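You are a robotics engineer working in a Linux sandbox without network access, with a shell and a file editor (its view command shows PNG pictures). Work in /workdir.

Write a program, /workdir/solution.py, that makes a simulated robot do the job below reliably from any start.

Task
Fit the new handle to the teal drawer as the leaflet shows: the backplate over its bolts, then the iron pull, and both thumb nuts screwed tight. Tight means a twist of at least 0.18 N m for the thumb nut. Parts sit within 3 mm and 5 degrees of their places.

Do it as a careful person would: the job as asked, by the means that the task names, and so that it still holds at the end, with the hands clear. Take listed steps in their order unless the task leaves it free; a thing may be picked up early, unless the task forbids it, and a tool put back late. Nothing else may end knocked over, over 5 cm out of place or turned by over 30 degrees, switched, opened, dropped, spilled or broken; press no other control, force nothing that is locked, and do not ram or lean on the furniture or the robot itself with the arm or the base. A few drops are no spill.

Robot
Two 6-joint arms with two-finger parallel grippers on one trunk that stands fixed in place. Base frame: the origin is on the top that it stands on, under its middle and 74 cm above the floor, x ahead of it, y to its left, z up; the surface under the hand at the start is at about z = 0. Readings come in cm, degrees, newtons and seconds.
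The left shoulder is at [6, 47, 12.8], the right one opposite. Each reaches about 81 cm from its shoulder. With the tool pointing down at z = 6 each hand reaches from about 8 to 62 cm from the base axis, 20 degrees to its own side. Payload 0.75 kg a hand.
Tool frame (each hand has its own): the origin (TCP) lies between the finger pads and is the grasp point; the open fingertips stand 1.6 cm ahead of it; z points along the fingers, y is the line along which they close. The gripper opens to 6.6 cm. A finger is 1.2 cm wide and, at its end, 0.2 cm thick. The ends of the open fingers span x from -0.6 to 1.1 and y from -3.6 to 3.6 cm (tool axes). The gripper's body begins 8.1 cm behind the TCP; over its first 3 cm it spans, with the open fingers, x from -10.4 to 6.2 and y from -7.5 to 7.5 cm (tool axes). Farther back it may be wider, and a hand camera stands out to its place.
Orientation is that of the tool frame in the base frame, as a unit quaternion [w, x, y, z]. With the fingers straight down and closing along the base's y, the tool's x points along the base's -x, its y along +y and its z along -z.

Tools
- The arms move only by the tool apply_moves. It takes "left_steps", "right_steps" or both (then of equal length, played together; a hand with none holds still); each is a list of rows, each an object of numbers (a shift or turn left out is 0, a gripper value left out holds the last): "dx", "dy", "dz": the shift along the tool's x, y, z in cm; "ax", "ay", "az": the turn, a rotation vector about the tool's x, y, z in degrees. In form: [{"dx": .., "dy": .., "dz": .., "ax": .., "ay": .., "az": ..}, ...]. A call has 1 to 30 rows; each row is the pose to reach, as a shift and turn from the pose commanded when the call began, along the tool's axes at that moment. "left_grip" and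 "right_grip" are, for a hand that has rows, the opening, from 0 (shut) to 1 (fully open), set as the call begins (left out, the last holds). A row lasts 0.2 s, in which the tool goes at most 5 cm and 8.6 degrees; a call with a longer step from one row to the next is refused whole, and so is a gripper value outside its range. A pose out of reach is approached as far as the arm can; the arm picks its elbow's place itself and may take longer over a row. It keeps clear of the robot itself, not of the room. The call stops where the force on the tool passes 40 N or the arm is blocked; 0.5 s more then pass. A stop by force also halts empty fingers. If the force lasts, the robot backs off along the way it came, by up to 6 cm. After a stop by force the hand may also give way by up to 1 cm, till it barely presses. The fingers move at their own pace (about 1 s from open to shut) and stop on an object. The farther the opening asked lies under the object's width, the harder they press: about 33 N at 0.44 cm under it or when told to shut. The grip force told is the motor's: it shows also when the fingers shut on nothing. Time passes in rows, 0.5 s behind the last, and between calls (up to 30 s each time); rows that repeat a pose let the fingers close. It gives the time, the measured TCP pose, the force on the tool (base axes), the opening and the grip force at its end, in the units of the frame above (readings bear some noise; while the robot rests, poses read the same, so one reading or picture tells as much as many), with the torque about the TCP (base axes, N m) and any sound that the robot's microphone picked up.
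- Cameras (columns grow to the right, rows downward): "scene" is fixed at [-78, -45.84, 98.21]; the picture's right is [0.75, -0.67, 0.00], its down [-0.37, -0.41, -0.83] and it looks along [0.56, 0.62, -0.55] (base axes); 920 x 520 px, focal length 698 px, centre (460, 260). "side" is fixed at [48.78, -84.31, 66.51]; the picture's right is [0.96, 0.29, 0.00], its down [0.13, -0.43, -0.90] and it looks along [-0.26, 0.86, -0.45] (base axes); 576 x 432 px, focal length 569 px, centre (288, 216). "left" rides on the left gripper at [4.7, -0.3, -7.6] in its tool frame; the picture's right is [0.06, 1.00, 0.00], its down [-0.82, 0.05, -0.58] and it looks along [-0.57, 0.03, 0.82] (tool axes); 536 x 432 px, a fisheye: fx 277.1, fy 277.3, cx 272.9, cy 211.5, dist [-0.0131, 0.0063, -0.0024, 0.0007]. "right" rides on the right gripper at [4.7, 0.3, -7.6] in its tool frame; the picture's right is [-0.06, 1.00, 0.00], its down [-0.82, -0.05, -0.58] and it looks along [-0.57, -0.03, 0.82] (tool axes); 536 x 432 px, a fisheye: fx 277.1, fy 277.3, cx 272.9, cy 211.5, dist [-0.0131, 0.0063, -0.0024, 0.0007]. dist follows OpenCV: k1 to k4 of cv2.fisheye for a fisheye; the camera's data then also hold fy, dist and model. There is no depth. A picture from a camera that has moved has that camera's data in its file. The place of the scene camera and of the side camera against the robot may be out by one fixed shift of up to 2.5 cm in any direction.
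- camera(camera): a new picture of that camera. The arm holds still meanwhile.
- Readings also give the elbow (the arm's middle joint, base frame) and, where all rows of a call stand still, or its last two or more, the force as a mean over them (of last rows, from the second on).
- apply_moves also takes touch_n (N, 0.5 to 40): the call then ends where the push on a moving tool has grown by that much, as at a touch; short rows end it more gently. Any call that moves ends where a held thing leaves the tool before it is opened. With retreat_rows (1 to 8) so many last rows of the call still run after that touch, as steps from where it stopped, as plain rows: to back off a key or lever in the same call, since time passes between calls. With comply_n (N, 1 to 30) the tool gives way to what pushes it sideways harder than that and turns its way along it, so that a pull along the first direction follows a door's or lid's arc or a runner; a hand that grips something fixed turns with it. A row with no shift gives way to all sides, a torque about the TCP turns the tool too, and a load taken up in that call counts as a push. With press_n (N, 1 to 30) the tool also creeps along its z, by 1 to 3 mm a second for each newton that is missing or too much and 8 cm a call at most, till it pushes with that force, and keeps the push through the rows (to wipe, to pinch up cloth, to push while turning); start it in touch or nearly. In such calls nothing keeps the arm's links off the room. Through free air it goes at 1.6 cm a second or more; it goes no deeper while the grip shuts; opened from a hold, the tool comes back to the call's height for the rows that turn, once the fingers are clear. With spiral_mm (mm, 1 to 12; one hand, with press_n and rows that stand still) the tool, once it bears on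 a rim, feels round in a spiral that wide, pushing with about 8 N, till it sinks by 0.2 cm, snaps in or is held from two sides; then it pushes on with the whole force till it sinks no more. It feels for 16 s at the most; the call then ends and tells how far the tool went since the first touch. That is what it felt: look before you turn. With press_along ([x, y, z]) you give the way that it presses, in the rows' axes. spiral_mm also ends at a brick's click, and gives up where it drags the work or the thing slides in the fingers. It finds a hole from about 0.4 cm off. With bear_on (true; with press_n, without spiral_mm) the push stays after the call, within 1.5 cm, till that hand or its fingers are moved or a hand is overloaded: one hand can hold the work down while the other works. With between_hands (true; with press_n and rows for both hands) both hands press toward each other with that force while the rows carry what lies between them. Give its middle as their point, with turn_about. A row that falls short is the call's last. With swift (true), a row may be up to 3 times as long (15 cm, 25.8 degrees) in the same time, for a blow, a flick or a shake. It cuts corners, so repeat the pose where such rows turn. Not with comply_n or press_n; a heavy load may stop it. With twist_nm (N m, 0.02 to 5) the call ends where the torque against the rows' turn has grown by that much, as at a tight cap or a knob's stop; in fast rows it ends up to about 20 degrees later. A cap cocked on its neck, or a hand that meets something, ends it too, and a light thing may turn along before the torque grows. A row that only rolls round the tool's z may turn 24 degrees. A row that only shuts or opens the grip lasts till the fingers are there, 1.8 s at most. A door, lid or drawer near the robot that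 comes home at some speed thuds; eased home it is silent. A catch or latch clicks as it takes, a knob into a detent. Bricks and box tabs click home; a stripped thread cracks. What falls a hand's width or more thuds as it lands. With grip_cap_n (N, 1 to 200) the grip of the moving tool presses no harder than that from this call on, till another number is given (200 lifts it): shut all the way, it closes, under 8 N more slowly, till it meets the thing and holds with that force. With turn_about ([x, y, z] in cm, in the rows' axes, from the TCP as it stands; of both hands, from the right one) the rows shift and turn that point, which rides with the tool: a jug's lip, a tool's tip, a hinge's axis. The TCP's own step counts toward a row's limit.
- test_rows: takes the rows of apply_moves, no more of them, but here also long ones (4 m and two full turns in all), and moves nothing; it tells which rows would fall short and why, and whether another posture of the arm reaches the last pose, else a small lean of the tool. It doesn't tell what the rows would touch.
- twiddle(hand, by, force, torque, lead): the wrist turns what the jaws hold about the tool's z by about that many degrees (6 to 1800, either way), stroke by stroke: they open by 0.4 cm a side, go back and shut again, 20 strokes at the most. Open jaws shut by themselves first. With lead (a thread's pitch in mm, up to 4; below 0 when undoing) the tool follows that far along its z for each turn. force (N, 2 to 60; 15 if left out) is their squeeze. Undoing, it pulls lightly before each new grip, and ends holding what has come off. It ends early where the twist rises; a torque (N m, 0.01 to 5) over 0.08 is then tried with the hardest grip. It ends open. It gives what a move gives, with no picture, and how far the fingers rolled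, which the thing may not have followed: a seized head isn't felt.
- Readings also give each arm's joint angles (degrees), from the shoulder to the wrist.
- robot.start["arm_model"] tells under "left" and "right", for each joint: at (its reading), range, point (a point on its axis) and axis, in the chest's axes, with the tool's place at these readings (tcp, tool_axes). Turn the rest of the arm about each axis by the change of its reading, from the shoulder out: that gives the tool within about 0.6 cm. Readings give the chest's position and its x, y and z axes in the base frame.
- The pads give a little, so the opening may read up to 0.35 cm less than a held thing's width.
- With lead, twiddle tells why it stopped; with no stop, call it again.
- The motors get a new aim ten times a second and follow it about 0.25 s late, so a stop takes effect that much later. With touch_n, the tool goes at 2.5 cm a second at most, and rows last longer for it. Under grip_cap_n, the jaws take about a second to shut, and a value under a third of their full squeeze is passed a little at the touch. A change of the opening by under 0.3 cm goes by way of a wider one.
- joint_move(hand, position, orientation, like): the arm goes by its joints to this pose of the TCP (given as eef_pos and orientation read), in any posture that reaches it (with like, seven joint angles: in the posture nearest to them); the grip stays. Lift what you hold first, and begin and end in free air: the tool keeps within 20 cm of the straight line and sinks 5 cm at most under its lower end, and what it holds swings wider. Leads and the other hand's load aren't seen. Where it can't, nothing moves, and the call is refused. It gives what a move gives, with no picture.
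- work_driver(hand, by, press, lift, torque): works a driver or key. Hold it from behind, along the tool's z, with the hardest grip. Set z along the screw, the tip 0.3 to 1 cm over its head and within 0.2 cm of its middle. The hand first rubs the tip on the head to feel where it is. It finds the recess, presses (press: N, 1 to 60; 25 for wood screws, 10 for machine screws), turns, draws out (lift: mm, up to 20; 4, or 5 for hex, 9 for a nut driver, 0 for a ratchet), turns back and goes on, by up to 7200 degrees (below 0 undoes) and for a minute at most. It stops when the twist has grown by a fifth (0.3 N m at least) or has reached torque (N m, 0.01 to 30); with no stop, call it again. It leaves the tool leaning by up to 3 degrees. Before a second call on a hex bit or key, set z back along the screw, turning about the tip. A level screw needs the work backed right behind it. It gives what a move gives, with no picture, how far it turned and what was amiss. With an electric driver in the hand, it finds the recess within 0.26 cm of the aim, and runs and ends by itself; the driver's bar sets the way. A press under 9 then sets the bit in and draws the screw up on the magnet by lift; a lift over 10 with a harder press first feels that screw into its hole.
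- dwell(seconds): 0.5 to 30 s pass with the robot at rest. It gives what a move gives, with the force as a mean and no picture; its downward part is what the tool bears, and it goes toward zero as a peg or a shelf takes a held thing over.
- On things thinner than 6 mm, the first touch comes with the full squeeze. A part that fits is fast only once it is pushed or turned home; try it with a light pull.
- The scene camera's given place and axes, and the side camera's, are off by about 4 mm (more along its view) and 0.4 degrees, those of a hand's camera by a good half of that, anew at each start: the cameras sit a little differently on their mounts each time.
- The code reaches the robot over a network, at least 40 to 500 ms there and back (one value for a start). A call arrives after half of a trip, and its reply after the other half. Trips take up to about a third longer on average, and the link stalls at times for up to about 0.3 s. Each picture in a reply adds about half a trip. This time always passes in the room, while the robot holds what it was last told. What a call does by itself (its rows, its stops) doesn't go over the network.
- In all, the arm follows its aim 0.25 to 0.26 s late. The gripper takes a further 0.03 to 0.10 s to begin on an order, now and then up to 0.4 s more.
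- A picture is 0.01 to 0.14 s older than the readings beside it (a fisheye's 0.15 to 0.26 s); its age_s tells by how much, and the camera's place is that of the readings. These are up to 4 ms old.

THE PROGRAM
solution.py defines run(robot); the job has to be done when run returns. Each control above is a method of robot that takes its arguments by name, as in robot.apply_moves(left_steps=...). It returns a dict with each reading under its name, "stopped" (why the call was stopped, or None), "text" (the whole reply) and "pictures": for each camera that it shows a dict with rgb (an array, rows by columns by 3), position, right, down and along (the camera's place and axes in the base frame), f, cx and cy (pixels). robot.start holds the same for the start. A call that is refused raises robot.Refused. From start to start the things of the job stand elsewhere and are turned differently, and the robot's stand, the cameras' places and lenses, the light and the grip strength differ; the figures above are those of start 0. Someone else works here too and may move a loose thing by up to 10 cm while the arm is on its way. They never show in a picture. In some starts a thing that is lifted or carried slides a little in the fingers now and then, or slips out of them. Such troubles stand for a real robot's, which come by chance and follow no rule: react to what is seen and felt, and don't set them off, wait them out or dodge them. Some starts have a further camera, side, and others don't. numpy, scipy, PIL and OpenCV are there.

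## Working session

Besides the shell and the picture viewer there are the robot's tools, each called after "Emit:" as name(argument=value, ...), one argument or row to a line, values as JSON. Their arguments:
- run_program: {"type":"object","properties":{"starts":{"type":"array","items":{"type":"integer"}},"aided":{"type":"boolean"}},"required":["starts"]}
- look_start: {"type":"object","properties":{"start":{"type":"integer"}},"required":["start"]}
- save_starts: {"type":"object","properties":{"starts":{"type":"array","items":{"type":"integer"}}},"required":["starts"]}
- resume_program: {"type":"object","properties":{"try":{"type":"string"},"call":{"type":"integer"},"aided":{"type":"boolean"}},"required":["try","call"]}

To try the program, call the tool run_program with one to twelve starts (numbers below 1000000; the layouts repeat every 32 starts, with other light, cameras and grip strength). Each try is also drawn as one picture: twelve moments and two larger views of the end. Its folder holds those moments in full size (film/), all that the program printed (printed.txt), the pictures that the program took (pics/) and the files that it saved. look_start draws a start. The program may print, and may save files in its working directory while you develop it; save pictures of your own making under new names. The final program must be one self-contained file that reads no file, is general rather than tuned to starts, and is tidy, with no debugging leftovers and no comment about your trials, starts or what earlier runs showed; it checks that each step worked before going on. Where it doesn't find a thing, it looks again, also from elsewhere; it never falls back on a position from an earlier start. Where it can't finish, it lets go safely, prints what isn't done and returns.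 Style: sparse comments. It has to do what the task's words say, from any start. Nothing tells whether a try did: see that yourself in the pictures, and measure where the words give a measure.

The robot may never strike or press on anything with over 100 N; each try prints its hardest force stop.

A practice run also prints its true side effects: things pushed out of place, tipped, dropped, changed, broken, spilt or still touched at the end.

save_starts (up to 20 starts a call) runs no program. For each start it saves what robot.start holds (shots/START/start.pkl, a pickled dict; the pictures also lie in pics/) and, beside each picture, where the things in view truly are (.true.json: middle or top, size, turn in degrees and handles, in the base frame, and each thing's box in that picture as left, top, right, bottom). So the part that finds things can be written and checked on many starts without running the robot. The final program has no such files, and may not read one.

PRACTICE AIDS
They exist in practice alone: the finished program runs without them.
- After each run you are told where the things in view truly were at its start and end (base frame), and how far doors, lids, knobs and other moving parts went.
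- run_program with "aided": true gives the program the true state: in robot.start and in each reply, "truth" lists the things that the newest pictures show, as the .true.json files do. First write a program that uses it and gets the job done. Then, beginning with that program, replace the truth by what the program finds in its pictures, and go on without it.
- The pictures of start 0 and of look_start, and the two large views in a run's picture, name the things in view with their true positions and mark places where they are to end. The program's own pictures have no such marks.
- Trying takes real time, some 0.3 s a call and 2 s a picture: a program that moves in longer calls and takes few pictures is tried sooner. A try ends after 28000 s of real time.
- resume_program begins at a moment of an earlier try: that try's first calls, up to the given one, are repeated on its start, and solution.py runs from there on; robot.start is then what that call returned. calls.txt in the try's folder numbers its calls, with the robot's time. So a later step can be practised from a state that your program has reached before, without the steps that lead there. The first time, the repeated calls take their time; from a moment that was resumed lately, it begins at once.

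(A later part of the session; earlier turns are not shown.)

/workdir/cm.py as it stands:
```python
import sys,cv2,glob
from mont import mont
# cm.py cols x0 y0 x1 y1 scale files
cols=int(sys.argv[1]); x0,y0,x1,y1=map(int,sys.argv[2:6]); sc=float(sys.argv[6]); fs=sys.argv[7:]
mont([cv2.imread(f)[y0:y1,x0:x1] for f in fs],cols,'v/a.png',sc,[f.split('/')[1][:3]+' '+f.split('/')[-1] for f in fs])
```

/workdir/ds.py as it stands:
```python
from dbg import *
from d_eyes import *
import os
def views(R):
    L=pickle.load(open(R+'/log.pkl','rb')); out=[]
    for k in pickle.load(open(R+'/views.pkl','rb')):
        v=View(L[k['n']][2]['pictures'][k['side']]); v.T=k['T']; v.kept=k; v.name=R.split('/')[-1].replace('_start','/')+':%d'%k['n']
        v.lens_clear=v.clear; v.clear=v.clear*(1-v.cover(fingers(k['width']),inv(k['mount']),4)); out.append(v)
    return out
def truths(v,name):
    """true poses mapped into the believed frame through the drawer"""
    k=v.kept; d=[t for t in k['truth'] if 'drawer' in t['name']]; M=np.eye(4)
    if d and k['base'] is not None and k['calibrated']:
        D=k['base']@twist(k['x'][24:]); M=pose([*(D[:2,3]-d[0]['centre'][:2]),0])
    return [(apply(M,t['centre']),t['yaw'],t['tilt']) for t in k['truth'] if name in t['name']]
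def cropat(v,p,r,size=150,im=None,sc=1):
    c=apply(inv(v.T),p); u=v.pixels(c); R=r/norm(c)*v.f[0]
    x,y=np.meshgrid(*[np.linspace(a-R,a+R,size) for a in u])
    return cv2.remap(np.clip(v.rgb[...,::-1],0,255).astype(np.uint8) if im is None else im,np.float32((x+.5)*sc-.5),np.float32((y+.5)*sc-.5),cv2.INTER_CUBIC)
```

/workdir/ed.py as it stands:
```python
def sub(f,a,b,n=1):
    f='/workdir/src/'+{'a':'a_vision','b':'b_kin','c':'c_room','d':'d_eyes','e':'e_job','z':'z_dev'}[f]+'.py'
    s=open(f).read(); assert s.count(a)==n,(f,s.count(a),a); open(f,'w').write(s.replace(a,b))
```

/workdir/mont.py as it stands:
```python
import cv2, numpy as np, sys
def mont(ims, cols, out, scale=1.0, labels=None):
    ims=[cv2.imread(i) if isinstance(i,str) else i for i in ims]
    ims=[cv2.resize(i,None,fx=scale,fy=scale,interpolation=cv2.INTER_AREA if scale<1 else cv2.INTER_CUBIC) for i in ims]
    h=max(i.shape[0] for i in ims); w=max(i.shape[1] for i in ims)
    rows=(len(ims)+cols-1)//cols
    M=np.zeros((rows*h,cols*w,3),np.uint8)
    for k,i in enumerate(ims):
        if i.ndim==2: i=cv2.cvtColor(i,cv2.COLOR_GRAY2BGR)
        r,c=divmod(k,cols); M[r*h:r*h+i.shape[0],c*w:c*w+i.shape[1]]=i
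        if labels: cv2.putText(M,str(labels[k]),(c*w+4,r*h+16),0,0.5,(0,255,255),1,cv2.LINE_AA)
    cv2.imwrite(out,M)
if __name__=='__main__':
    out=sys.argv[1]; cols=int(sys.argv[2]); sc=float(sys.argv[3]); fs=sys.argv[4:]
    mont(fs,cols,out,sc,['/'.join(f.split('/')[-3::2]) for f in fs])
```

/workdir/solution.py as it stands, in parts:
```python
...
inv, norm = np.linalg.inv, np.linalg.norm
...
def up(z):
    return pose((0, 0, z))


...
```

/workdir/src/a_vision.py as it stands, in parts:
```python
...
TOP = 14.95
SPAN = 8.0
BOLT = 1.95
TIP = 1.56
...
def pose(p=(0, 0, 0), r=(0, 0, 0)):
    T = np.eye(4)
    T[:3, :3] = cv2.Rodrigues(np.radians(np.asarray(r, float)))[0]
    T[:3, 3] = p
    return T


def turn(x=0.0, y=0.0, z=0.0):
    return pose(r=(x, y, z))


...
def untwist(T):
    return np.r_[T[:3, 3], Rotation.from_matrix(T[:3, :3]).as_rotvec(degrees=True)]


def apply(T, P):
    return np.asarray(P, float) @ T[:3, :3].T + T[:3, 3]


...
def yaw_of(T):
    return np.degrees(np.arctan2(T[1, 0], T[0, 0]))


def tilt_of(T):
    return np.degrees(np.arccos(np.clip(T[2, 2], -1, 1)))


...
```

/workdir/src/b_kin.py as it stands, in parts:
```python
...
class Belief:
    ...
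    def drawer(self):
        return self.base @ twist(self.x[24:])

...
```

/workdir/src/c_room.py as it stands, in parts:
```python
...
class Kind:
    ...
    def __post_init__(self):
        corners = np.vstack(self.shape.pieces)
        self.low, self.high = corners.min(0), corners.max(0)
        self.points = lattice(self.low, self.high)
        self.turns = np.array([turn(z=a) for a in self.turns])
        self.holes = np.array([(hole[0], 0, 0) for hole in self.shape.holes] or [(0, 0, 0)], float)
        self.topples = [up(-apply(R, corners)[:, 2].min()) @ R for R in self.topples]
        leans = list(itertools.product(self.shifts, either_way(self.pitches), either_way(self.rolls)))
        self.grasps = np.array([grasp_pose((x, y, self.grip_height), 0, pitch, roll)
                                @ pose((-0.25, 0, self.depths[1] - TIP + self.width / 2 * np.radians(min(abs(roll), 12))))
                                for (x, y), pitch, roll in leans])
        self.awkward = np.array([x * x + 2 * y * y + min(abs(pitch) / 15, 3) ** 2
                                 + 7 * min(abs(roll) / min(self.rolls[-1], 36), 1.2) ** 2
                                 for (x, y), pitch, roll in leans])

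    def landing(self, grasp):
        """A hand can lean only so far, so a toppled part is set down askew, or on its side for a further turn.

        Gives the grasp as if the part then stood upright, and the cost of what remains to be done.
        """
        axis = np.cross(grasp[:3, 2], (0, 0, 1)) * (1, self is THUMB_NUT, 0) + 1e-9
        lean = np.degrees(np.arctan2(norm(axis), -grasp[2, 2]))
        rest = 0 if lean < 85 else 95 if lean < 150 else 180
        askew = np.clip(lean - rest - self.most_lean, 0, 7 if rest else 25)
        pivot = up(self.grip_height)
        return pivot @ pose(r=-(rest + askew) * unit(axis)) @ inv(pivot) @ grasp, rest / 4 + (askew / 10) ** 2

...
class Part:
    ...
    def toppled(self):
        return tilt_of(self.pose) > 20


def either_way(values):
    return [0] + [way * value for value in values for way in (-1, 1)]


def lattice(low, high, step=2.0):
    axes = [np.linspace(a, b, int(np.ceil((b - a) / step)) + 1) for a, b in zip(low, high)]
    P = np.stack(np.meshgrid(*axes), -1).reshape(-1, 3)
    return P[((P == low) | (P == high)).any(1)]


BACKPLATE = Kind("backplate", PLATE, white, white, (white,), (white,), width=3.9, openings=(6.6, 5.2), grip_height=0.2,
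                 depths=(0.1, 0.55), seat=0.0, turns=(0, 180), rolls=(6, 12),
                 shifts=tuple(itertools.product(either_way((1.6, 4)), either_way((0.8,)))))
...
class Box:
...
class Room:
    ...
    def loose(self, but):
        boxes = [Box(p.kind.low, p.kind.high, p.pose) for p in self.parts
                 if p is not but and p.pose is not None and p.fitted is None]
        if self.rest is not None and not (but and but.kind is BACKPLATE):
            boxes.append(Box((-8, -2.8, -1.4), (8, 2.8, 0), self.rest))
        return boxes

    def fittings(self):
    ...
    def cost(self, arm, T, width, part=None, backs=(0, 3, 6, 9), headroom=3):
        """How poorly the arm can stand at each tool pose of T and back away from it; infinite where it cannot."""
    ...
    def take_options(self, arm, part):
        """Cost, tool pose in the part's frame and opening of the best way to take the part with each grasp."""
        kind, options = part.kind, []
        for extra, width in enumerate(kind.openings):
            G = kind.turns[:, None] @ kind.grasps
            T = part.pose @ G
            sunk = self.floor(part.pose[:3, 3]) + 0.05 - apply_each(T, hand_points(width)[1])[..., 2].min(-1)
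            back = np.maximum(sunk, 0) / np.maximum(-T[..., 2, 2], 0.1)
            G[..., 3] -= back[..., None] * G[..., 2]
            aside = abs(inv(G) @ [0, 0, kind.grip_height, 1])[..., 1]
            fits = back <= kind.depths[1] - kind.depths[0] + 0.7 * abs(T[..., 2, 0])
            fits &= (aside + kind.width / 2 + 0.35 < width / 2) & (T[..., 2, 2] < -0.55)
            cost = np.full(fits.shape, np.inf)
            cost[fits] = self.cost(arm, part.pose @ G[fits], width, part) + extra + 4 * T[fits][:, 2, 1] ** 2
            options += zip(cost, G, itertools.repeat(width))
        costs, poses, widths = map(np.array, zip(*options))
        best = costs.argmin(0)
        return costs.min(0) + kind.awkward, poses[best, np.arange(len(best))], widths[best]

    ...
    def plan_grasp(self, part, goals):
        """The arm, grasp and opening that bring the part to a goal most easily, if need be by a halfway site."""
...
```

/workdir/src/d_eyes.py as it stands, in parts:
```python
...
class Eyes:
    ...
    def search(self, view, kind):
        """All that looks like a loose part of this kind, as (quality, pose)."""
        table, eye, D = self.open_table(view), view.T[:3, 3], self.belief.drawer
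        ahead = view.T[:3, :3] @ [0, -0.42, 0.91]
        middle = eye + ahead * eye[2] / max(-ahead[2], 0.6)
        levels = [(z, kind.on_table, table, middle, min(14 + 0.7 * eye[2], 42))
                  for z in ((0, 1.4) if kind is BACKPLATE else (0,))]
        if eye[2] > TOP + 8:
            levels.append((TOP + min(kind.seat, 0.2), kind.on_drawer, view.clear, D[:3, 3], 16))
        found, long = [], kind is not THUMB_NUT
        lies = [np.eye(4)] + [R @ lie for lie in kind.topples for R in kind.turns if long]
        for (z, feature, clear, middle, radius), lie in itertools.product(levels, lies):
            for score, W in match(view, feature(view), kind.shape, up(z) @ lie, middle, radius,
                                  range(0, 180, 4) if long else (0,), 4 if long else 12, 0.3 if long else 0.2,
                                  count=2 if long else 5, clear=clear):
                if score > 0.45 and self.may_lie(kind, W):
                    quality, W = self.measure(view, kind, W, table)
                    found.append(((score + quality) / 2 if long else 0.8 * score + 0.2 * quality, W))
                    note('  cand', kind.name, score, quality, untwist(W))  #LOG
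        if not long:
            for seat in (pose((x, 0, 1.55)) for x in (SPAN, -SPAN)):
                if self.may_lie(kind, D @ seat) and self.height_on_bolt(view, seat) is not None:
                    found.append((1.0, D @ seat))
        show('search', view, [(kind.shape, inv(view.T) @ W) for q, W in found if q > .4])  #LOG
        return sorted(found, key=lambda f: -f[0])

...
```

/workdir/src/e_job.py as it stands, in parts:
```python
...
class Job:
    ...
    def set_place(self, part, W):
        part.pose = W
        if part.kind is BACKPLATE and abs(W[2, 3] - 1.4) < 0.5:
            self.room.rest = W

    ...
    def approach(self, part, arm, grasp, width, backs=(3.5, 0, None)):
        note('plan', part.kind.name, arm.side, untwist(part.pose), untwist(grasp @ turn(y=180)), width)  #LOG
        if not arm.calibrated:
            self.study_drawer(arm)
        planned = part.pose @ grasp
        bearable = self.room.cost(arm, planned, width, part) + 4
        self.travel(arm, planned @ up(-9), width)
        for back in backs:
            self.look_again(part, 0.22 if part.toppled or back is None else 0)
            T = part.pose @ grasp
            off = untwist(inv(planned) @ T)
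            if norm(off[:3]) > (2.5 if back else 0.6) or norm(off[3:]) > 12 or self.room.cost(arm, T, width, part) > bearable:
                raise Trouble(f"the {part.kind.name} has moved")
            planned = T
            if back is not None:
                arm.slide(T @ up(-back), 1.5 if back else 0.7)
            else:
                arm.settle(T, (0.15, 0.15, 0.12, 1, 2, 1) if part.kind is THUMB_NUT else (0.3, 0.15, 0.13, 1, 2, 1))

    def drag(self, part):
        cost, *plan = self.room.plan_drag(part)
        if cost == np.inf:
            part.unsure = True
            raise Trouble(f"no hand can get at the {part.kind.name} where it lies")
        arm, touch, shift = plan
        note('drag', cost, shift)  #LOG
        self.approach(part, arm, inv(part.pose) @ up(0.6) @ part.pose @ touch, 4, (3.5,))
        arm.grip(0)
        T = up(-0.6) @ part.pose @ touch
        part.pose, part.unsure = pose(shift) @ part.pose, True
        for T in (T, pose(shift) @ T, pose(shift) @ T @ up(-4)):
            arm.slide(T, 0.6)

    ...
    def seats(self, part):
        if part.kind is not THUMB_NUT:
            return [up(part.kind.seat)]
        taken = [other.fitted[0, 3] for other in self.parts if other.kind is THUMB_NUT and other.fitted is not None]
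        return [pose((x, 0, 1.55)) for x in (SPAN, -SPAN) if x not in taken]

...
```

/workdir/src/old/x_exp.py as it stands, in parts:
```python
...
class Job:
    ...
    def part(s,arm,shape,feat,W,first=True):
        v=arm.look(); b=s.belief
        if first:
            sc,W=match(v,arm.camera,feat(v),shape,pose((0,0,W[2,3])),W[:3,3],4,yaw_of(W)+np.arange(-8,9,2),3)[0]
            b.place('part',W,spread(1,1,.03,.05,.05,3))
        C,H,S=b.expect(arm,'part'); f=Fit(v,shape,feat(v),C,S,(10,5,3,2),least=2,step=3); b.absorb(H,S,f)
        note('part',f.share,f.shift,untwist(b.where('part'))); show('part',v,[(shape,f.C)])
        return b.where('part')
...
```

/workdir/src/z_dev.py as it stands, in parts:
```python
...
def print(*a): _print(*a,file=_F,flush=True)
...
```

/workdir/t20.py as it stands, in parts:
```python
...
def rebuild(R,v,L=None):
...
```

View /workdir/v/a.png

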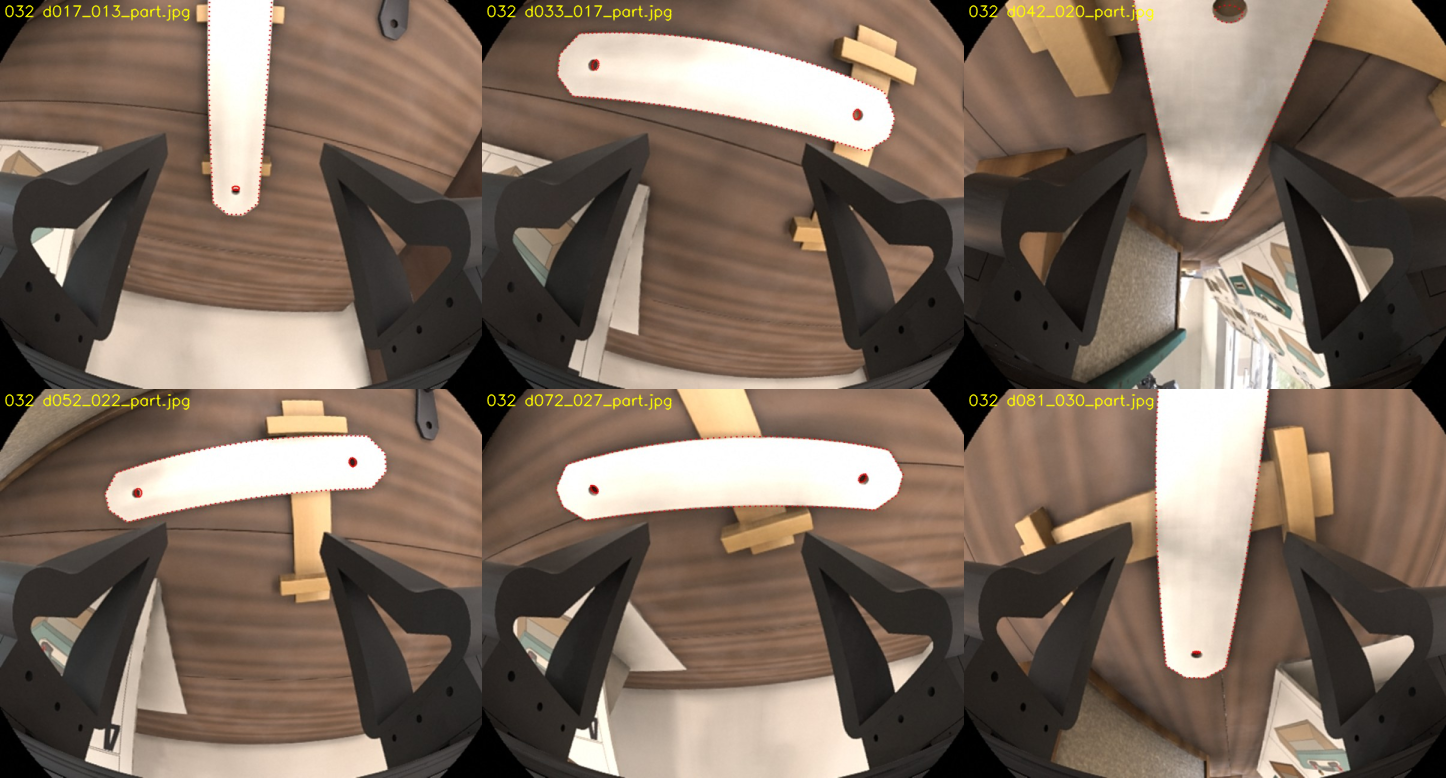

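```bash
cd /workdir && for s in 40 32 59 33; do echo "== $s"; grep -E "\^\^\^|>> |drag|fitted|Stopped| plan |stopped in" runs/032_start$s/notes.txt | sed 's/the //g; s/  */ /g' | cut -c1-150 | awk '{k=$2 $3 $4 $5 $6; if(k!=p) print; p=k}' | head -42; done
```

```text
== 40
12 plan backplate left [23.17 38.17 0.01 0.02 0.01 8.74] [ 0.56 0. 1.61 0. 12. 0. ] 6.6
24 >> drop 5.53 5.39
26 ^^^ backplate is not in fingers [([33.6, 29.6, 0.2], 5.0, 0)]
34 plan backplate left [33.82 29.21 0.05 0.13 -0.31 3.78] [ -5.16 0. 1.43 -54.13 0. 171.67] 5.2
The backplate is fitted.
69 plan pull left [33.11 51.35 -0. -0. 0. 37.93] [ 0.25 0. 3.56 0. -0. 0. ] 3.6
80 >> drop -0.07 -0.5
83 ^^^ pull is not in fingers [([45.4, 26.1, 0.9], 113.0, 99)]
90 plan pull left [ 47.2 26.04 1.31 86.44 -56.78 -48.5 ] [ -2.14 0.96 3.05 -93.06 -33.74 39.5 ] 3.6
100 ^^^ pull has moved [([46.2, 25.1, 1.0], 108.0, 98)]
100 plan pull left [ 48.06 25.21 1.22 84.48 -61.29 -52.7 ] [ -2.23 1.04 3.03 -93.06 -33.74 39.5 ] 3.6
109 ^^^ pull has moved [([47.0, 24.2, 0.9], 101.0, 99)]
109 plan pull left [ 48.89 24.04 1.19 81.43 -66.47 -57.47] [ -2.32 0.73 3.08 30.81 -114.4 -97.7 ] 3.6
135 drag -36.0 [-3.46 -2. 0. ]
135 plan pull left [ 10. 25.24 0.85 101.73 0.76 -0.15] [ 0.03 2.88 2.95 -82.39 -70.19 -56.48] 4
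141 ! apply_moves stopped in row 10 (left hand): force on tool passed its limit at 41 N (readings are from after stop); commanded pose is now measured
Trying again: stopped in row 10 (left hand): force on tool passed its limit at 41 N (readings are from after stop); commanded pose is now measured one
141 ^^^ stopped in row 10 (left hand): force on tool passed [([10.5, 23.4, 0.9], -179.0, 99)]
148 drag -33.32 [-4. 0. 0.]
148 plan pull left [10.22 24.71 0.67 99.29 -0.89 0.71] [ 0.11 2.89 3.08 -81.76 -67.36 -58.44] 4
154 ! apply_moves stopped in row 10 (left hand): force on tool passed its limit at 45 N (readings are from after stop); commanded pose is now measured
Trying again: stopped in row 10 (left hand): force on tool passed its limit at 45 N (readings are from after stop); commanded pose is now measured one
154 ^^^ stopped in row 10 (left hand): force on tool passed [([10.7, 22.8, 0.9], -179.0, 99)]
161 plan pull left [10.49 24.15 0.89 99.54 0.17 0.05] [ 0.25 1.26 3. -99. -0. 0. ] 3.6
186 plan pull left [ 41.25 38.08 1.22 74.76 -77.62 -66.31] [ -0.25 1.26 3.4 0. 116.9 136.87] 2.1
209 plan pull left [ 9.95 18.24 0.12 -0.4 0.07 0.82] [ 0.25 0. 3.56 0. -0. 0. ] 3.6
The pull is fitted.
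243 plan thumb nut left [17.85 12.98 0. -0.01 -0. -0. ] [ -0.23 -0.09 1.76 -0. -0. -160. ] 4.4
255 >> drop -2.39 -2.58
258 ^^^ thumb nut is not in fingers [([34.9, -12.9, 0.8], 13.0, 0), ([29.9, 15.6, 15.8], -137.0, 1)]
264 plan thumb nut left [29.81 15. 15.09 -0. 0. -0. ] [ -0.37 0.13 1.69 -16.73 2.95 159.21] 4.4
297 >> placed [([34.9, -12.9, 0.8], 13.0, 0, [0.0, 1.6]), ([33.6, 17.8, 17.3], -21.0, 0, [16.5, 18.1])]
The thumb nut is fitted.
305 ^^^ drawer is not where it was [([34.9, -12.9, 0.8], 13.0, 0), ([33.6, 17.8, 17.3], -21.0, 0)]
317 plan thumb nut right [ 35.33 -12.84 0. 0. 0. -0. ] [ 0.37 -0.13 1.69 2.09 11.88 -19.93] 4.4
328 >> drop 4.55 4.32
330 ^^^ thumb nut is not in fingers [([30.7, -15.1, 0.8], -81.0, 180), ([33.6, 17.8, 17.3], -21.0, 0)]
336 plan thumb nut right [ 31.19 -14.92 1.62 0. 180. -0. ] [ 0.93 -0. 0.19 171.19 -0. 55.62] 3.5
360 plan thumb nut left [ 13.64 16.42 1.24 -60.87 74.27 60.88] [ -1.29 -0.47 2.03 62.99 11.11 -148.41] 4.4
366 ^^^ thumb nut has moved [([13.4, 17.5, 1.3], 169.0, 90), ([33.6, 17.8, 17.3], -21.0, 0)]
366 plan thumb nut left [ 13.81 16.5 1.21 -65.11 71.8 65.17] [ -1.37 -0.5 1.73 75.96 13.39 -142.87] 4.4
389 plan thumb nut left [14. 6.29 0. -0. 0. -0. ] [ 0.04 -0.25 1.76 -0. -0. -80. ] 4.4
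== 32
12 plan backplate left [25.46 40.94 0.01 0.04 -0.02 16.36] [ 0.25 0. 1.6 0. -0. 0. ] 6.6
25 >> drop -1.08 -1.17
27 ^^^ backplate is not in fingers [([27.7, 26.2, 15.2], -50.0, 0)]
33 plan backplate left [ 28.35 26.23 15.04 -0.26 -0.08 130.65] [ -0.25 0. 1.53 0. -0. 180. ] 6.6
The backplate is fitted.
60 plan pull left [38.35 21.4 0.02 0.02 0. 76.39] [ -0.25 0. 3.56 0. -0. 180. ] 3.6
73 >> drop 0.33 -0.02
75 ^^^ pull is not in fingers [([36.1, 11.0, 1.6], 61.0, 86)]
81 plan pull left [35.61 11.89 1.17 88.91 52.06 44.17] [ 0.55 1.35 3.41 -80.68 9.93 -8.48] 2.1
106 plan pull left [34.07 -8.78 0.18 -1.06 0.22 0.25] [ 0.2 0.06 3.47 -11.96 -11.96 1.26] 3.6
The pull is fitted.
141 plan thumb nut left [42.71 -0.35 0. -0. -0. -0. ] [ 0.07 0.39 1.69 -8.38 9.98 79.69] 4.4
153 >> drop 2.26 2.19
156 ^^^ thumb nut is not in fingers [([27.6, -17.7, 0.8], -36.0, 0), ([42.1, -8.3, 0.9], 179.0, 5)]
166 plan thumb nut right [42.78 -8.05 0.01 0.01 -0.06 0. ] [ -0.2 0.34 1.69 -12.56 7.25 119.49] 4.4
213 >> placed [([27.6, -17.7, 0.8], -36.0, 0, [0.0, 1.6]), ([17.2, 5.8, 17.3], -90.0, 0, [16.5, 18.1])]
The thumb nut is fitted.
217 plan thumb nut left [ 27.82 -17.91 0.01 -0. -0.01 -0. ] [ 0.11 0.6 1.49 -24.38 29.06 77.33] 4.4
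230 >> drop 3.42 3.13
232 ^^^ thumb nut is not in fingers [([21.4, 25.1, 2.0], 174.0, 180), ([17.2, 5.8, 17.3], -90.0, 0)]
365 plan thumb nut right [ 35.36 -44.35 -0.01 -0.02 0. -0. ] [ 0.12 0.22 1.76 0. -0. 60. ] 4.4
368 ^^^ thumb nut has moved [([21.4, 25.1, 2.0], 174.0, 180), ([17.2, 5.8, 17.3], -90.0, 0)]
375 plan thumb nut right [ 35.66 -43.96 -0.01 0.01 -0. 0. ] [ 0.12 0.22 1.76 0. -0. 60. ] 4.4
378 ^^^ thumb nut has moved [([21.4, 25.1, 2.0], 174.0, 180), ([17.2, 5.8, 17.3], -90.0, 0)]
385 plan thumb nut right [ 35.72 -44.16 -0.01 0. -0.01 0. ] [ 0.12 0.22 1.76 0. -0. 60. ] 4.4
388 ^^^ thumb nut has moved [([21.4, 25.1, 2.0], 174.0, 180), ([17.2, 5.8, 17.3], -90.0, 0)]
395 plan thumb nut right [ 35.58 -44.08 -0.01 0. -0.01 -0. ] [ 0.12 0.22 1.76 0. -0. 60. ] 4.4
398 ^^^ thumb nut has moved [([21.4, 25.1, 2.0], 174.0, 180), ([17.2, 5.8, 17.3], -90.0, 0)]
405 plan thumb nut right [ 35.47 -44.37 -0.01 -0.01 0.02 0. ] [ 0.12 0.22 1.76 0. -0. 60. ] 4.4
408 ^^^ thumb nut has moved [([21.4, 25.1, 2.0], 174.0, 180), ([17.2, 5.8, 17.3], -90.0, 0)]
415 plan thumb nut right [ 35.73 -44.15 -0.01 0. -0.01 -0. ] [ 0.12 0.22 1.76 0. -0. 60. ] 4.4
418 ^^^ thumb nut has moved [([21.4, 25.1, 2.0], 174.0, 180), ([17.2, 5.8, 17.3], -90.0, 0)]
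425 plan thumb nut right [ 35.38 -43.88 -0.01 0.01 0.01 -0. ] [ 0.12 0.22 1.76 0. -0. 60. ] 4.4
428 ^^^ thumb nut has moved [([21.4, 25.1, 2.0], 174.0, 180), ([17.2, 5.8, 17.3], -90.0, 0)]
435 plan thumb nut right [ 35.68 -44.18 -0.01 0. -0.01 0. ] [ 0.12 0.22 1.76 0. -0. 60. ] 4.4
438 ^^^ thumb nut has moved [([21.4, 25.1, 2.0], 174.0, 180), ([17.2, 5.8, 17.3], -90.0, 0)]
445 plan thumb nut right [ 35.52 -44.44 -0.01 -0.02 0.01 0. ] [ 0.12 0.22 1.76 0. -0. 60. ] 4.4
448 ^^^ thumb nut has moved [([21.4, 25.1, 2.0], 174.0, 180), ([17.2, 5.8, 17.3], -90.0, 0)]
455 plan thumb nut right [ 35.67 -44.13 -0.01 -0. -0.01 0. ] [ 0.12 0.22 1.76 0. -0. 60. ] 4.4
458 ^^^ thumb nut has moved [([21.4, 25.1, 2.0], 174.0, 180), ([17.2, 5.8, 17.3], -90.0, 0)]
465 plan thumb nut right [ 35.48 -44.39 -0.01 -0.01 0.01 0. ] [ 0.12 0.22 1.76 0. -0. 60. ] 4.4
468 ^^^ thumb nut has moved [([21.4, 25.1, 2.0], 174.0, 180), ([17.2, 5.8, 17.3], -90.0, 0)]
== 59
12 plan backplate left [33.92 48.73 1.4 -0.01 0.01 22.18] [ 0.25 0. 1.21 0. -0. 0. ] 6.6
23 >> drop -1.16 -1.73
24 ! apply_moves stopped in row 2 (left hand): held thing left tool; commanded pose is now measured one
24 ^^^ backplate is not in fingers [([33.4, 48.9, 1.6], 23.0, 0)]
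32 plan backplate left [33.44 48.65 1.35 -0.03 0.09 22.44] [ 0.25 0. 1.21 0. -0. 0. ] 6.6
The backplate is fitted.
59 plan pull left [24.46 23.06 0.01 -0.05 -0.04 4.3 ] [ 0.25 0.09 3.4 -24. -0. 0. ] 3.6
71 >> drop 1.57 1.15
73 ^^^ pull is not in fingers [([25.4, 29.1, 0.9], -178.0, 99)]
79 plan pull left [25.29 30.75 1.21 99.04 1.14 1.05] [ 0.25 0.89 3.06 -99. -0. 0. ] 3.6
101 plan pull left [29.83 40.92 1.1 99.47 2.57 2.11] [ 0.48 1.05 3.03 -98.6 8.85 -10.36] 3.6
126 plan pull left [16.81 -7.93 1.33 94.53 36.52 30.92] [ -0.05 0.97 3.05 11.64 129.64 110.72] 3.6
139 ! apply_moves stopped in row 9 (left hand): held thing left tool; commanded pose is now measured one
139 ^^^ pull is not in fingers [([19.4, -8.3, 0.9], -154.0, 99)]
146 plan pull left [18.05 -6.75 1.33 97.67 22.18 18.62] [ 0.43 0.82 3.07 -98.6 8.85 -10.36] 3.6
169 plan pull left [31.53 36.58 1.15 93.09 40.29 34.37] [ 0.95 1.36 3.42 13.72 -111.49 -130.54] 2.1
183 ^^^ pull is not in fingers [([32.8, 35.1, 0.9], -138.0, 99)]
184 ! apply_moves stopped in row 1 (left hand): held thing left tool; commanded pose is now measured one
Trying again: stopped in row 1 (left hand): held thing left tool; commanded pose is now measured one
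184 ^^^ stopped in row 1 (left hand): held thing left tool; [([32.8, 35.1, 0.9], -138.0, 99)]
191 plan pull left [31.59 36.28 1.05 97.46 36.45 29.41] [ 0.55 1.35 2.99 -98.6 8.85 -10.36] 3.6
217 plan pull left [15.59 -7.81 1.2 92.64 42.26 35.94] [ -0.02 1.09 3.03 11.64 129.64 110.72] 3.6
243 plan pull left [ 36.36 31.65 1.2 47.67 -107.84 -91.96] [ -0.25 1.28 3.4 0. 116.9 136.87] 2.1
256 ! apply_moves stopped in row 8 (left hand): held thing left tool; commanded pose is now measured one
256 ^^^ pull is not in fingers [([25.9, 29.7, 0.9], 85.0, 99)]
263 plan pull left [23.92 29.7 1.19 79.2 70.92 60.48] [ -0.06 1.45 3.43 -80.68 -9.93 8.48] 2.1
276 ! apply_moves heard: thud | stopped in row 15 (left hand): held thing left tool; commanded pose is now measured one
276 ^^^ pull is not in fingers [([23.0, 29.6, 0.9], 82.0, 99)]
282 plan pull left [ 24.85 29.19 1.33 70.84 -82.91 -70.86] [ 0.25 1.22 3.39 -81. -0. 0. ] 2.6
302 plan pull left [ 34.81 30.02 0.14 0.55 -0.69 -89.6 ] [ 0.25 0. 3.56 0. -0. 0. ] 3.6
The pull is fitted.
331 plan thumb nut left [38.94 -5.17 -0. -0.01 -0.01 -0. ] [ -0.37 0.13 1.69 -16.73 2.95 159.21] 4.4
344 >> drop 4.66 4.64
346 ^^^ thumb nut is not in fingers [([42.6, 29.3, 0.8], -78.0, 0), ([39.5, 1.8, 0.8], 105.0, 0)]
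363 plan thumb nut right [39.21 1.42 0.01 -0. 0. -0. ] [ 0.26 -0.45 1.6 12.56 21.75 -59.09] 4.4
404 >> placed [([42.6, 29.3, 0.8], -78.0, 0, [0.0, 1.6]), ([18.7, 11.1, 17.3], 30.0, 0, [16.5, 18.1])]
The thumb nut is fitted.
404 plan thumb nut left [42.49 28.89 -0. 0. -0.01 -0. ] [ 0.23 -0.09 1.76 -0. -0. -20. ] 4.4
417 >> drop -0.35 -0.47
419 ^^^ thumb nut is not in fingers [([40.0, 17.5, 15.8], -86.0, 0), ([18.7, 11.1, 17.3], 30.0, 0)]
425 plan thumb nut left [39.75 17.17 15.08 0. 0. -0. ] [ 0.19 -0.16 1.76 -0. -0. -40. ] 4.4
454 >> placed [([34.7, 12.3, 17.3], -84.0, 0, [16.5, 18.1]), ([18.7, 11.1, 17.3], 30.0, 0, [16.5, 18.1])]
== 33
12 plan backplate left [31.68 25.8 0.02 0.02 -0.02 3.38] [ -0.07 0. 1.75 0. -12. 0. ] 6.6
25 >> drop -0.84 -1.01
27 ^^^ backplate is not in fingers [([30.1, 15.2, 15.2], 9.0, 0)]
33 plan backplate left [29.99 15.01 15.02 0.07 -0.17 8.39] [ 0.25 0. 1.54 0. -0. 0. ] 6.6
The backplate is fitted.
63 plan pull left [ 32.67 36.21 0.01 -0.02 0.05 173.4 ] [ -0.25 0. 3.56 0. -0. 180. ] 3.6
75 >> drop 1.09 1.08
77 ^^^ pull is not in fingers [([27.8, 27.6, 1.2], -46.0, 89)]
87 plan pull left [ 26.37 26.1 2.04 46.05 109.57 92.93] [ 1.75 1.09 3.73 -64. -0. 0. ] 3.6
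90 ^^^ pull has moved [([27.8, 27.6, 1.2], -46.0, 89)]
90 plan pull left [ 26.58 26.05 1.41 40.57 97.65 102.37] [ 1.55 1.07 4.16 16.74 70.9 159.25] 3.6
117 plan pull left [ 38.44 37.17 0.27 -0.11 0.14 133.45] [ -0.25 0. 3.56 0. -0. 180. ] 3.6
The pull is fitted.
146 plan thumb nut right [ 30.05 -11. -0. -0.01 -0. 0. ] [ 0.4 0.33 1.6 -8.38 23.01 39.4 ] 4.4
170 >> drop 3.54 3.49
173 ^^^ thumb nut is not in fingers [([25.9, 2.9, 0.8], 148.0, 0), ([25.1, -21.3, 0.8], 149.0, 0)]
186 plan thumb nut right [26.12 2.64 -0. 0.01 0.02 0. ] [ 0.2 -0.74 1.7 19.61 33.2 -79.08] 4.4
220 >> placed [([20.2, 8.6, 17.3], 59.0, 0, [16.5, 18.1]), ([25.1, -21.3, 0.8], 149.0, 0, [0.0, 1.6])]
The thumb nut is fitted.
227 plan thumb nut right [ 24.94 -21.1 -0. -0. -0. 0. ] [ 0.12 0.22 1.76 0. -0. 60. ] 4.4
243 plan thumb nut left [ 26. -6. 0. 0. 0. -40.] [ 0.19 0.16 1.76 0. -0. 40. ] 4.4
260 >> drop -2.94 -3.7
262 ^^^ thumb nut is not in fingers [([20.2, 8.6, 17.3], 59.0, 0), ([39.2, -5.9, 1.3], 74.0, 60)]
273 plan thumb nut left [39.16 -4.75 -0.05 -0. 0. 0. ] [ -0.52 0. 1.61 -37.42 0. 176.07] 4.4
308 >> placed [([20.2, 8.6, 17.3], 59.0, 0, [16.5, 18.1]), ([35.9, 11.6, 17.3], -91.0, 0, [16.5, 18.1])]
The thumb nut is fitted.
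```

```bash
cd /workdir && cat t20.py | head -40; grep -m3 "part backplate" runs/032_start40/notes.txt runs/032_start32/notes.txt runs/032_start33/notes.txt; grep -B8 -A8 "305 ^^^" runs/032_start40/notes.txt | cut -c1-170
```

```text
from ds import *
import d_eyes, types, time
from e_job import Job
def rebuild(R,v,L=None):
    L=L or pickle.load(open(R+'/log.pkl','rb')); k=v.kept
    job=Job(types.SimpleNamespace(start=L[0][2],Refused=KeyError))
    b=job.belief; b.x[:]=k['x']; b.P=k['P'].copy(); b.base=k['base']
    arm=[a for a in job.arms if a.side==k['side']][0]; arm.q=k['q']; arm.width=k['width']; arm.calibrated=k['calibrated']; arm.finger_fits=3
    for p,(P,F) in zip(job.parts,k['parts']): p.pose,p.fitted=P,F
    job.room.leaflet,job.room.rest=k['leaflet'],k['rest']; job.arm=arm
    if k['load']:
        arm.load=[p for p in job.parts if p.kind.name==k['load'] and p.fitted is None][0]; arm.hold,arm.taken,arm.settled=k['hold'],k['taken'],k['taken']
    v.T=arm.camera
    return job,arm
if __name__=='__main__':
    ims=[]
    for s,ns in eval(sys.argv[2]):
        R=f"runs/{sys.argv[1]}_start{s}"
        for v in views(R):
            if v.kept['n'] in ns:
                job,arm=rebuild(R,v); out=[]
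                d_eyes.note=lambda *a: print(v.name,*a[:6],a[6].round(1))
                d_eyes.show=lambda t,v,items: out.append(draw(v,items,1))
                t=time.time()
                try: job.eyes.follow_drawer(arm,v)
                except Trouble as e: print('TROUBLE',e)
                print(round(time.time()-t,1),'s',arm.error[:6]); ims.append(out[-1])
    ims+=[0*ims[0]]*(6-len(ims)); cv2.imwrite("v/a.png",np.vstack([np.hstack(ims[:3]),np.hstack(ims[3:6])]))
runs/032_start40/notes.txt:15  part backplate 0.96 [ 0.07 -0.22  1.14  0.12 -0.46 -0.11]
runs/032_start40/notes.txt:18  part backplate 0.97 [-0.01  0.01  0.07 -0.01  0.09  0.03]
runs/032_start40/notes.txt:21  part backplate 1.19 [-0.02 -0.02  0.08  0.    0.04 -0.03]
runs/032_start32/notes.txt:15  part backplate 0.96 [ 0.32 -0.65  1.22 -0.47  0.63 -0.01]
runs/032_start32/notes.txt:18  part backplate 0.97 [-0.06  0.01  0.08  0.04 -0.19 -0.08]
runs/032_start32/notes.txt:21  part backplate 1.2 [-0.05 -0.01  0.09  0.06 -0.19 -0.02]
runs/032_start33/notes.txt:15  part backplate 0.97 [-0.04  0.05  1.11  0.01  0.38  0.14]
runs/032_start33/notes.txt:18  part backplate 0.97 [-0.07  0.01  0.15 -0.02 -0.15 -0.06]
runs/032_start33/notes.txt:21  part backplate 1.22 [-0.11  0.04  0.17 -0.   -0.15  0.1 ]
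297 >> placed [([34.9, -12.9, 0.8], 13.0, 0, [0.0, 1.6]), ([33.6, 17.8, 17.3], -21.0, 0, [16.5, 18.1])]
Twist on the thumb nut: 0.00 N m, which is not tight.
The thumb nut is fitted.
302  drawer 0.62 131 1 0 True [-0.84 -1.34 -0.9   0.57  1.67 -1.51]
302  drawer 0.6 128 2 0 True [-0.84 -1.3  -0.89  1.15  1.76 -1.73]
305  drawer 0.48 80 1 0 False [-0.06 -0.03 -0.16  0.45  0.16 -0.  ]
305  drawer 0.52 80 1 0 True [-0.04 -0.06 -0.2   0.56  0.17  0.02]
Trying again: the drawer is not where it was
305 ^^^ the drawer is not where it was [([34.9, -12.9, 0.8], 13.0, 0), ([33.6, 17.8, 17.3], -21.0, 0)]
305 drawer hint 0 False
311  drawer 1.0 144 3 0 False [-1.16 -0.12 -0.08  0.56  0.15  0.63]
314  drawer 1.0 152 4 0 False [ 0.24  0.19  0.33  0.48 -0.17  0.29]
314 calibrated right [ 0.89  0.01 -0.18 -1.25 -2.07 -0.77  0.21  0.14 -0.3  -0.04  0.04  0.09] [32.23 10.09 14.95  0.   -0.   76.99]
317   cand thumb nut 0.79 0.82 [ 35.33 -12.84   0.     0.     0.    -0.  ]
317   cand thumb nut 0.57 0.48 [ 28.53 -45.23  -0.    -0.     0.    -0.  ]
317   cand thumb nut 0.46 0.32 [ 35.86 -41.26   0.     0.     0.    -0.  ]
317   cand thumb nut 0.55 0.81 [34.06 20.31 15.14  0.01 -0.    0.  ]
```

```bash
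cd /workdir && R=runs/032_start40; python3 cm.py 3 0 0 804 648 0.6 $R/d302*drawer* $R/d305*drawer* $R/d311*drawer* $R/d314*drawer*
```

```text
(no output)
```

View /workdir/v/a.png

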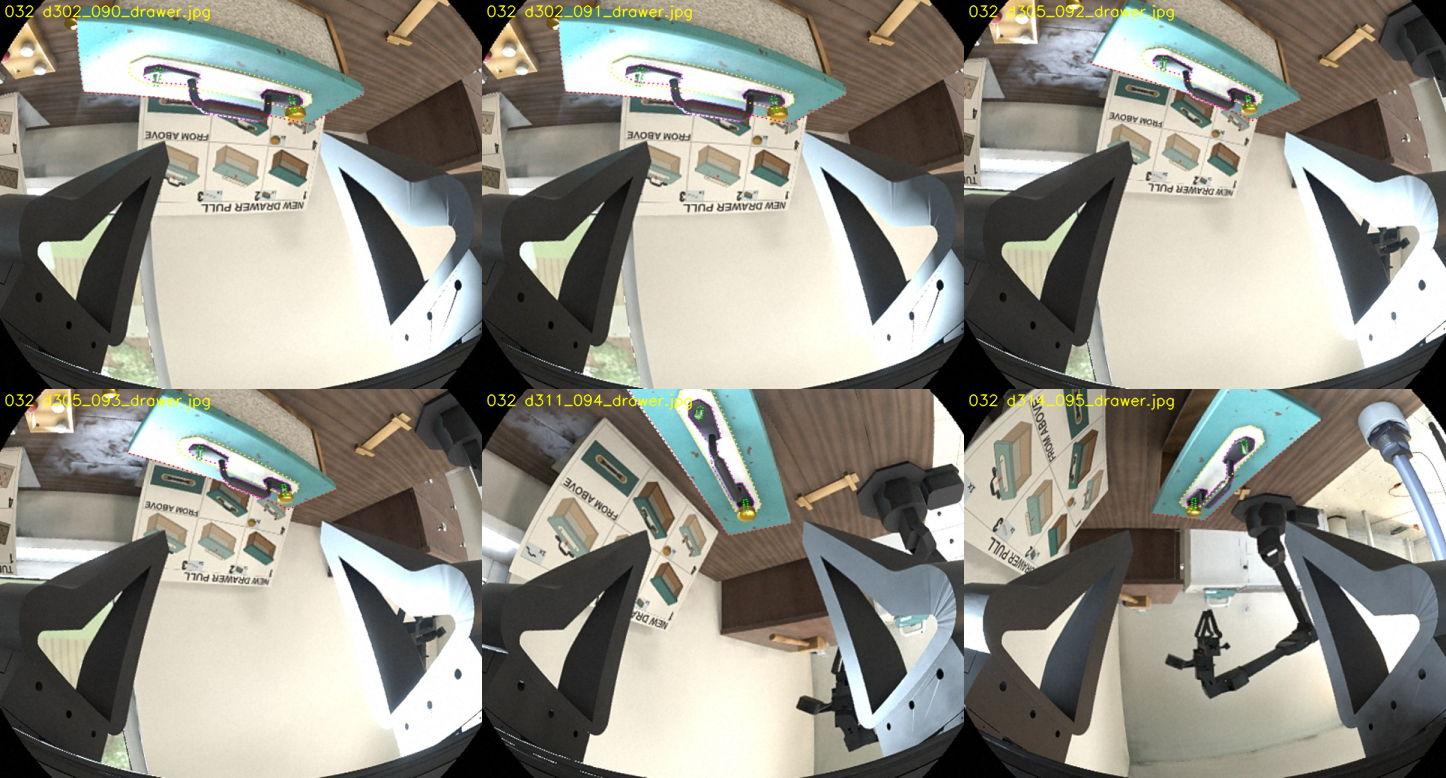

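```bash
cd /workdir && cat > /tmp/e.py <<'EOF'
from ed import sub
sub('c','''        if self.rest is not None and not (but and but.kind is BACKPLATE):
            boxes.append(Box((-8, -2.8, -1.4), (8, 2.8, 0), self.rest))
        return boxes
''','''        if self.rest is not None and not (but and but.on_rest):
            boxes.append(Box((-8, -2.8, -1.4), (8, 2.8, 0), self.rest))
        return boxes
''')
sub('c','''        return tilt_of(self.pose) > 20
''','''        return tilt_of(self.pose) > 20

    @property
    def on_rest(self):
        return self.kind is BACKPLATE and abs(self.pose[2, 3] - REST) < 0.5
''')
sub('c','Box((-8, -2.8, -1.4),','Box((-8, -2.8, -REST),')
sub('a','''SPAN = 8.0
''','''REST = 1.4
SPAN = 8.0
''')
sub('e','''        if part.kind is BACKPLATE and abs(W[2, 3] - 1.4) < 0.5:
''','''        if part.on_rest:
''')
sub('d','''        levels = [(z, kind.on_table, table, middle, min(14 + 0.7 * eye[2], 42))
                  for z in ((0, 1.4) if kind is BACKPLATE else (0,))]
''','''        heights = (0,) if kind is not BACKPLATE else (REST,) if self.room.rest is None else (0, REST)
        levels = [(z, kind.on_table, table, middle, min(14 + 0.7 * eye[2], 42)) for z in heights]
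''')
sub('e','''            if norm(off[:3]) > (2.5 if back else 0.6) or norm(off[3:]) > 12 or self.room.cost(arm, T, width, part) > bearable:
''','''            if (norm(off[:3]) > (2.5 if back else 0.6) or norm(off[3:]) > 12 or abs(T - planned)[2, 3] > 0.8
                    or self.room.cost(arm, T, width, part) > bearable):
''')
sub('e','''        T = up(-0.6) @ part.pose @ touch
''','''        T = up(-0.01 * norm(part.pose[:3, 3] - arm.links.shoulder)) @ part.pose @ touch
''')
EOF
PYTHONPATH=. python3 /tmp/e.py && cat > t55.py <<'EOF'
from t20 import *
import c_room
for R,ns,k in (('runs/032_start36',(33,52,72,90),0),('runs/032_start59',(79,101,126,146,169,217),1),('runs/032_start40',(135,161),1)):
    L=pickle.load(open(R+'/log.pkl','rb'))
    K=pickle.load(open(R+'/views.pkl','rb'))
    for n in ns:
        kept=[x for x in K if x['n']>n][0]
        job,arm=rebuild(R,types.SimpleNamespace(kept=kept),L); part=job.parts[k]
        goals=[job.belief.drawer@s for s in job.seats(part)]
        plan=job.room.plan_grasp(part,goals)
        print(R[-2:],n,part.pose[:3,3].round(1),round(yaw_of(part.pose)),'cost',round(plan[0],1),len(plan)>1 and (plan[1].side,untwist(plan[2]@turn(y=180)).round(1),plan[3]))
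        if k:
            for a in job.arms:
                c,g,w=job.room.take_options(a,part); ex=np.array([part.kind.landing(x)[1] for x in g])
                print('    ',a.side,'right',np.sort((c+ex)[ex<20])[:4].round(1),'move',np.sort((c+ex)[ex>20])[:3].round(1))
EOF
python3 t55.py
```

```text
36 33 [38.7 28.6  0.2] 97 cost 11.5 ('left', array([  2.3,  -0. ,   1.6,  54.1,  -0. , 171.7]), np.float64(5.2))
36 52 [37.7 32.5  0.2] 102 cost 7.0 ('left', array([ 0.8,  0. ,  1.4,  0. , 24. ,  0. ]), np.float64(6.6))
36 72 [41.5 36.9  0.3] 82 cost 11.6 ('left', array([ -0.2,   0. ,   1.3,   0. ,  -0. , 180. ]), np.float64(6.6))
36 90 [43.6 36.3  0.3] 83 cost 13.3 ('left', array([ -1.8,   0. ,   1.3,   0. ,  -0. , 180. ]), np.float64(6.6))
59 79 [25.3 30.8  1.2] 1 cost 59.7 ('left', array([  0.2,   0.9,   3.1, -99. ,  -0. ,   0. ]), np.float64(3.6))
     left right [inf inf inf inf] move [33.8 34.5 34.5]
     right right [inf inf inf inf] move [inf inf inf]
59 101 [29.8 40.9  1.1] 3 cost 60.4 ('left', array([  0.5,   1. ,   3. , -98.6,   8.9, -10.4]), np.float64(3.6))
     left right [inf inf inf inf] move [33.8 34.5 34.5]
     right right [inf inf inf inf] move [inf inf inf]
59 126 [16.8 -7.9  1.3] 42 cost 59.3 ('left', array([ -0. ,   1. ,   3. ,  11.6, 129.6, 110.7]), np.float64(3.6))
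     left right [33.1 33.7 34.6  inf] move [34.9 35.  36.5]
     right right [17.7 18.4 18.7 20. ] move [33.8 34.5 34.5]
59 146 [18.  -6.7  1.3] 26 cost 59.8 ('left', array([  0.4,   0.8,   3.1, -98.6,   8.9, -10.4]), np.float64(3.6))
     left right [inf inf inf inf] move [35.5 35.6 36.4]
     right right [17.7 18.4 20.  20. ] move [33.8 34.5 34.5]
59 169 [31.5 36.6  1.1] 47 cost 55.6 ('left', array([   1. ,    1.4,    3.4,   13.7, -111.5, -130.5]), np.float64(2.1))
     left right [21.3 21.6 21.8 23.6] move [33.9 34.2 34.5]
     right right [inf inf inf inf] move [inf inf inf]
59 217 [15.6 -7.8  1.2] 49 cost 58.9 ('left', array([ -0. ,   1.1,   3. ,  11.6, 129.6, 110.7]), np.float64(3.6))
     left right [24.2 25.4 28.  30.5] move [34.5 34.9 36.4]
     right right [19.4 21.3 21.6 21.6] move [33.8 34.5 34.5]
40 135 [10.  25.2  0.9] 0 cost inf False
     left right [inf inf inf inf] move [inf inf inf]
     right right [inf inf inf inf] move [inf inf inf]
40 161 [10.5 24.2  0.9] 0 cost 59.2 ('left', array([  0.2,   1.3,   3. , -99. ,  -0. ,   0. ]), np.float64(3.6))
     left right [inf inf inf inf] move [33.9 34.1 34.5]
     right right [inf inf inf inf] move [inf inf inf]
```

```bash
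cd /workdir && cat > /tmp/e.py <<'EOF'
from ed import sub
sub('c','Box((-8, -2.8, -REST),','Box((-8, -2.8, -5),')
sub('c','rest / 4 + (askew','rest / 2 + (askew')
sub('c','''        kind, options = part.kind, []
''','''        kind, options = part.kind, []
        floor = min(self.floor(part.pose[:3, 3]), apply(part.pose, np.vstack(kind.shape.pieces) * kind.waist)[:, 2].min())
''')
sub('c',"sunk = self.floor(part.pose[:3, 3]) + 0.05 -","sunk = floor + 0.05 -")
sub('c',"np.vstack(kind.shape.pieces) * kind.waist","kind.section")
sub('c','''        self.points = lattice(self.low, self.high)
''','''        self.points = lattice(self.low, self.high)
        self.section = corners * (not self.shape.holes, 1, 1)
''')
EOF
PYTHONPATH=. python3 /tmp/e.py && python3 t55.py | grep -v "^   "
```

```text
36 33 [38.7 28.6  0.2] 97 cost 11.5 ('left', array([  2.3,  -0. ,   1.6,  54.1,  -0. , 171.7]), np.float64(5.2))
36 52 [37.7 32.5  0.2] 102 cost 7.0 ('left', array([ 0.8,  0. ,  1.4,  0. , 24. ,  0. ]), np.float64(6.6))
36 72 [41.5 36.9  0.3] 82 cost 19.8 ('left', array([-3.8,  0. ,  1.3,  0. , -0. ,  0. ]), np.float64(6.6))
36 90 [43.6 36.3  0.3] 83 cost 17.0 ('left', array([-3.8,  0. ,  1.3,  0. , -0. ,  0. ]), np.float64(6.6))
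59 79 [25.3 30.8  1.2] 1 cost 83.5 ('left', array([  0.2,   0.8,   3.1, -99. ,  -0. ,   0. ]), np.float64(3.6))
59 101 [29.8 40.9  1.1] 3 cost 58.6 ('left', array([ -1.6,   1.5,   3.4, -80.7,  -9.9,   8.5]), np.float64(2.6))
59 126 [16.8 -7.9  1.3] 42 cost 60.8 ('right', array([  0.2,   1.3,   3.4, -81. ,  -0. ,   0. ]), np.float64(2.6))
59 146 [18.  -6.7  1.3] 26 cost 83.5 ('left', array([  0.4,   0.8,   3.1, -98.6,   8.9, -10.4]), np.float64(3.6))
59 169 [31.5 36.6  1.1] 47 cost inf False
59 217 [15.6 -7.8  1.2] 49 cost 60.7 ('right', array([  0.2,   1.3,   3.4, -81. ,  -0. ,   0. ]), np.float64(2.6))
40 135 [10.  25.2  0.9] 0 cost 76.1 ('left', array([  2. ,   1.4,   3.4, -80.7,   9.9,  -8.5]), np.float64(2.1))
40 161 [10.5 24.2  0.9] 0 cost inf False
```

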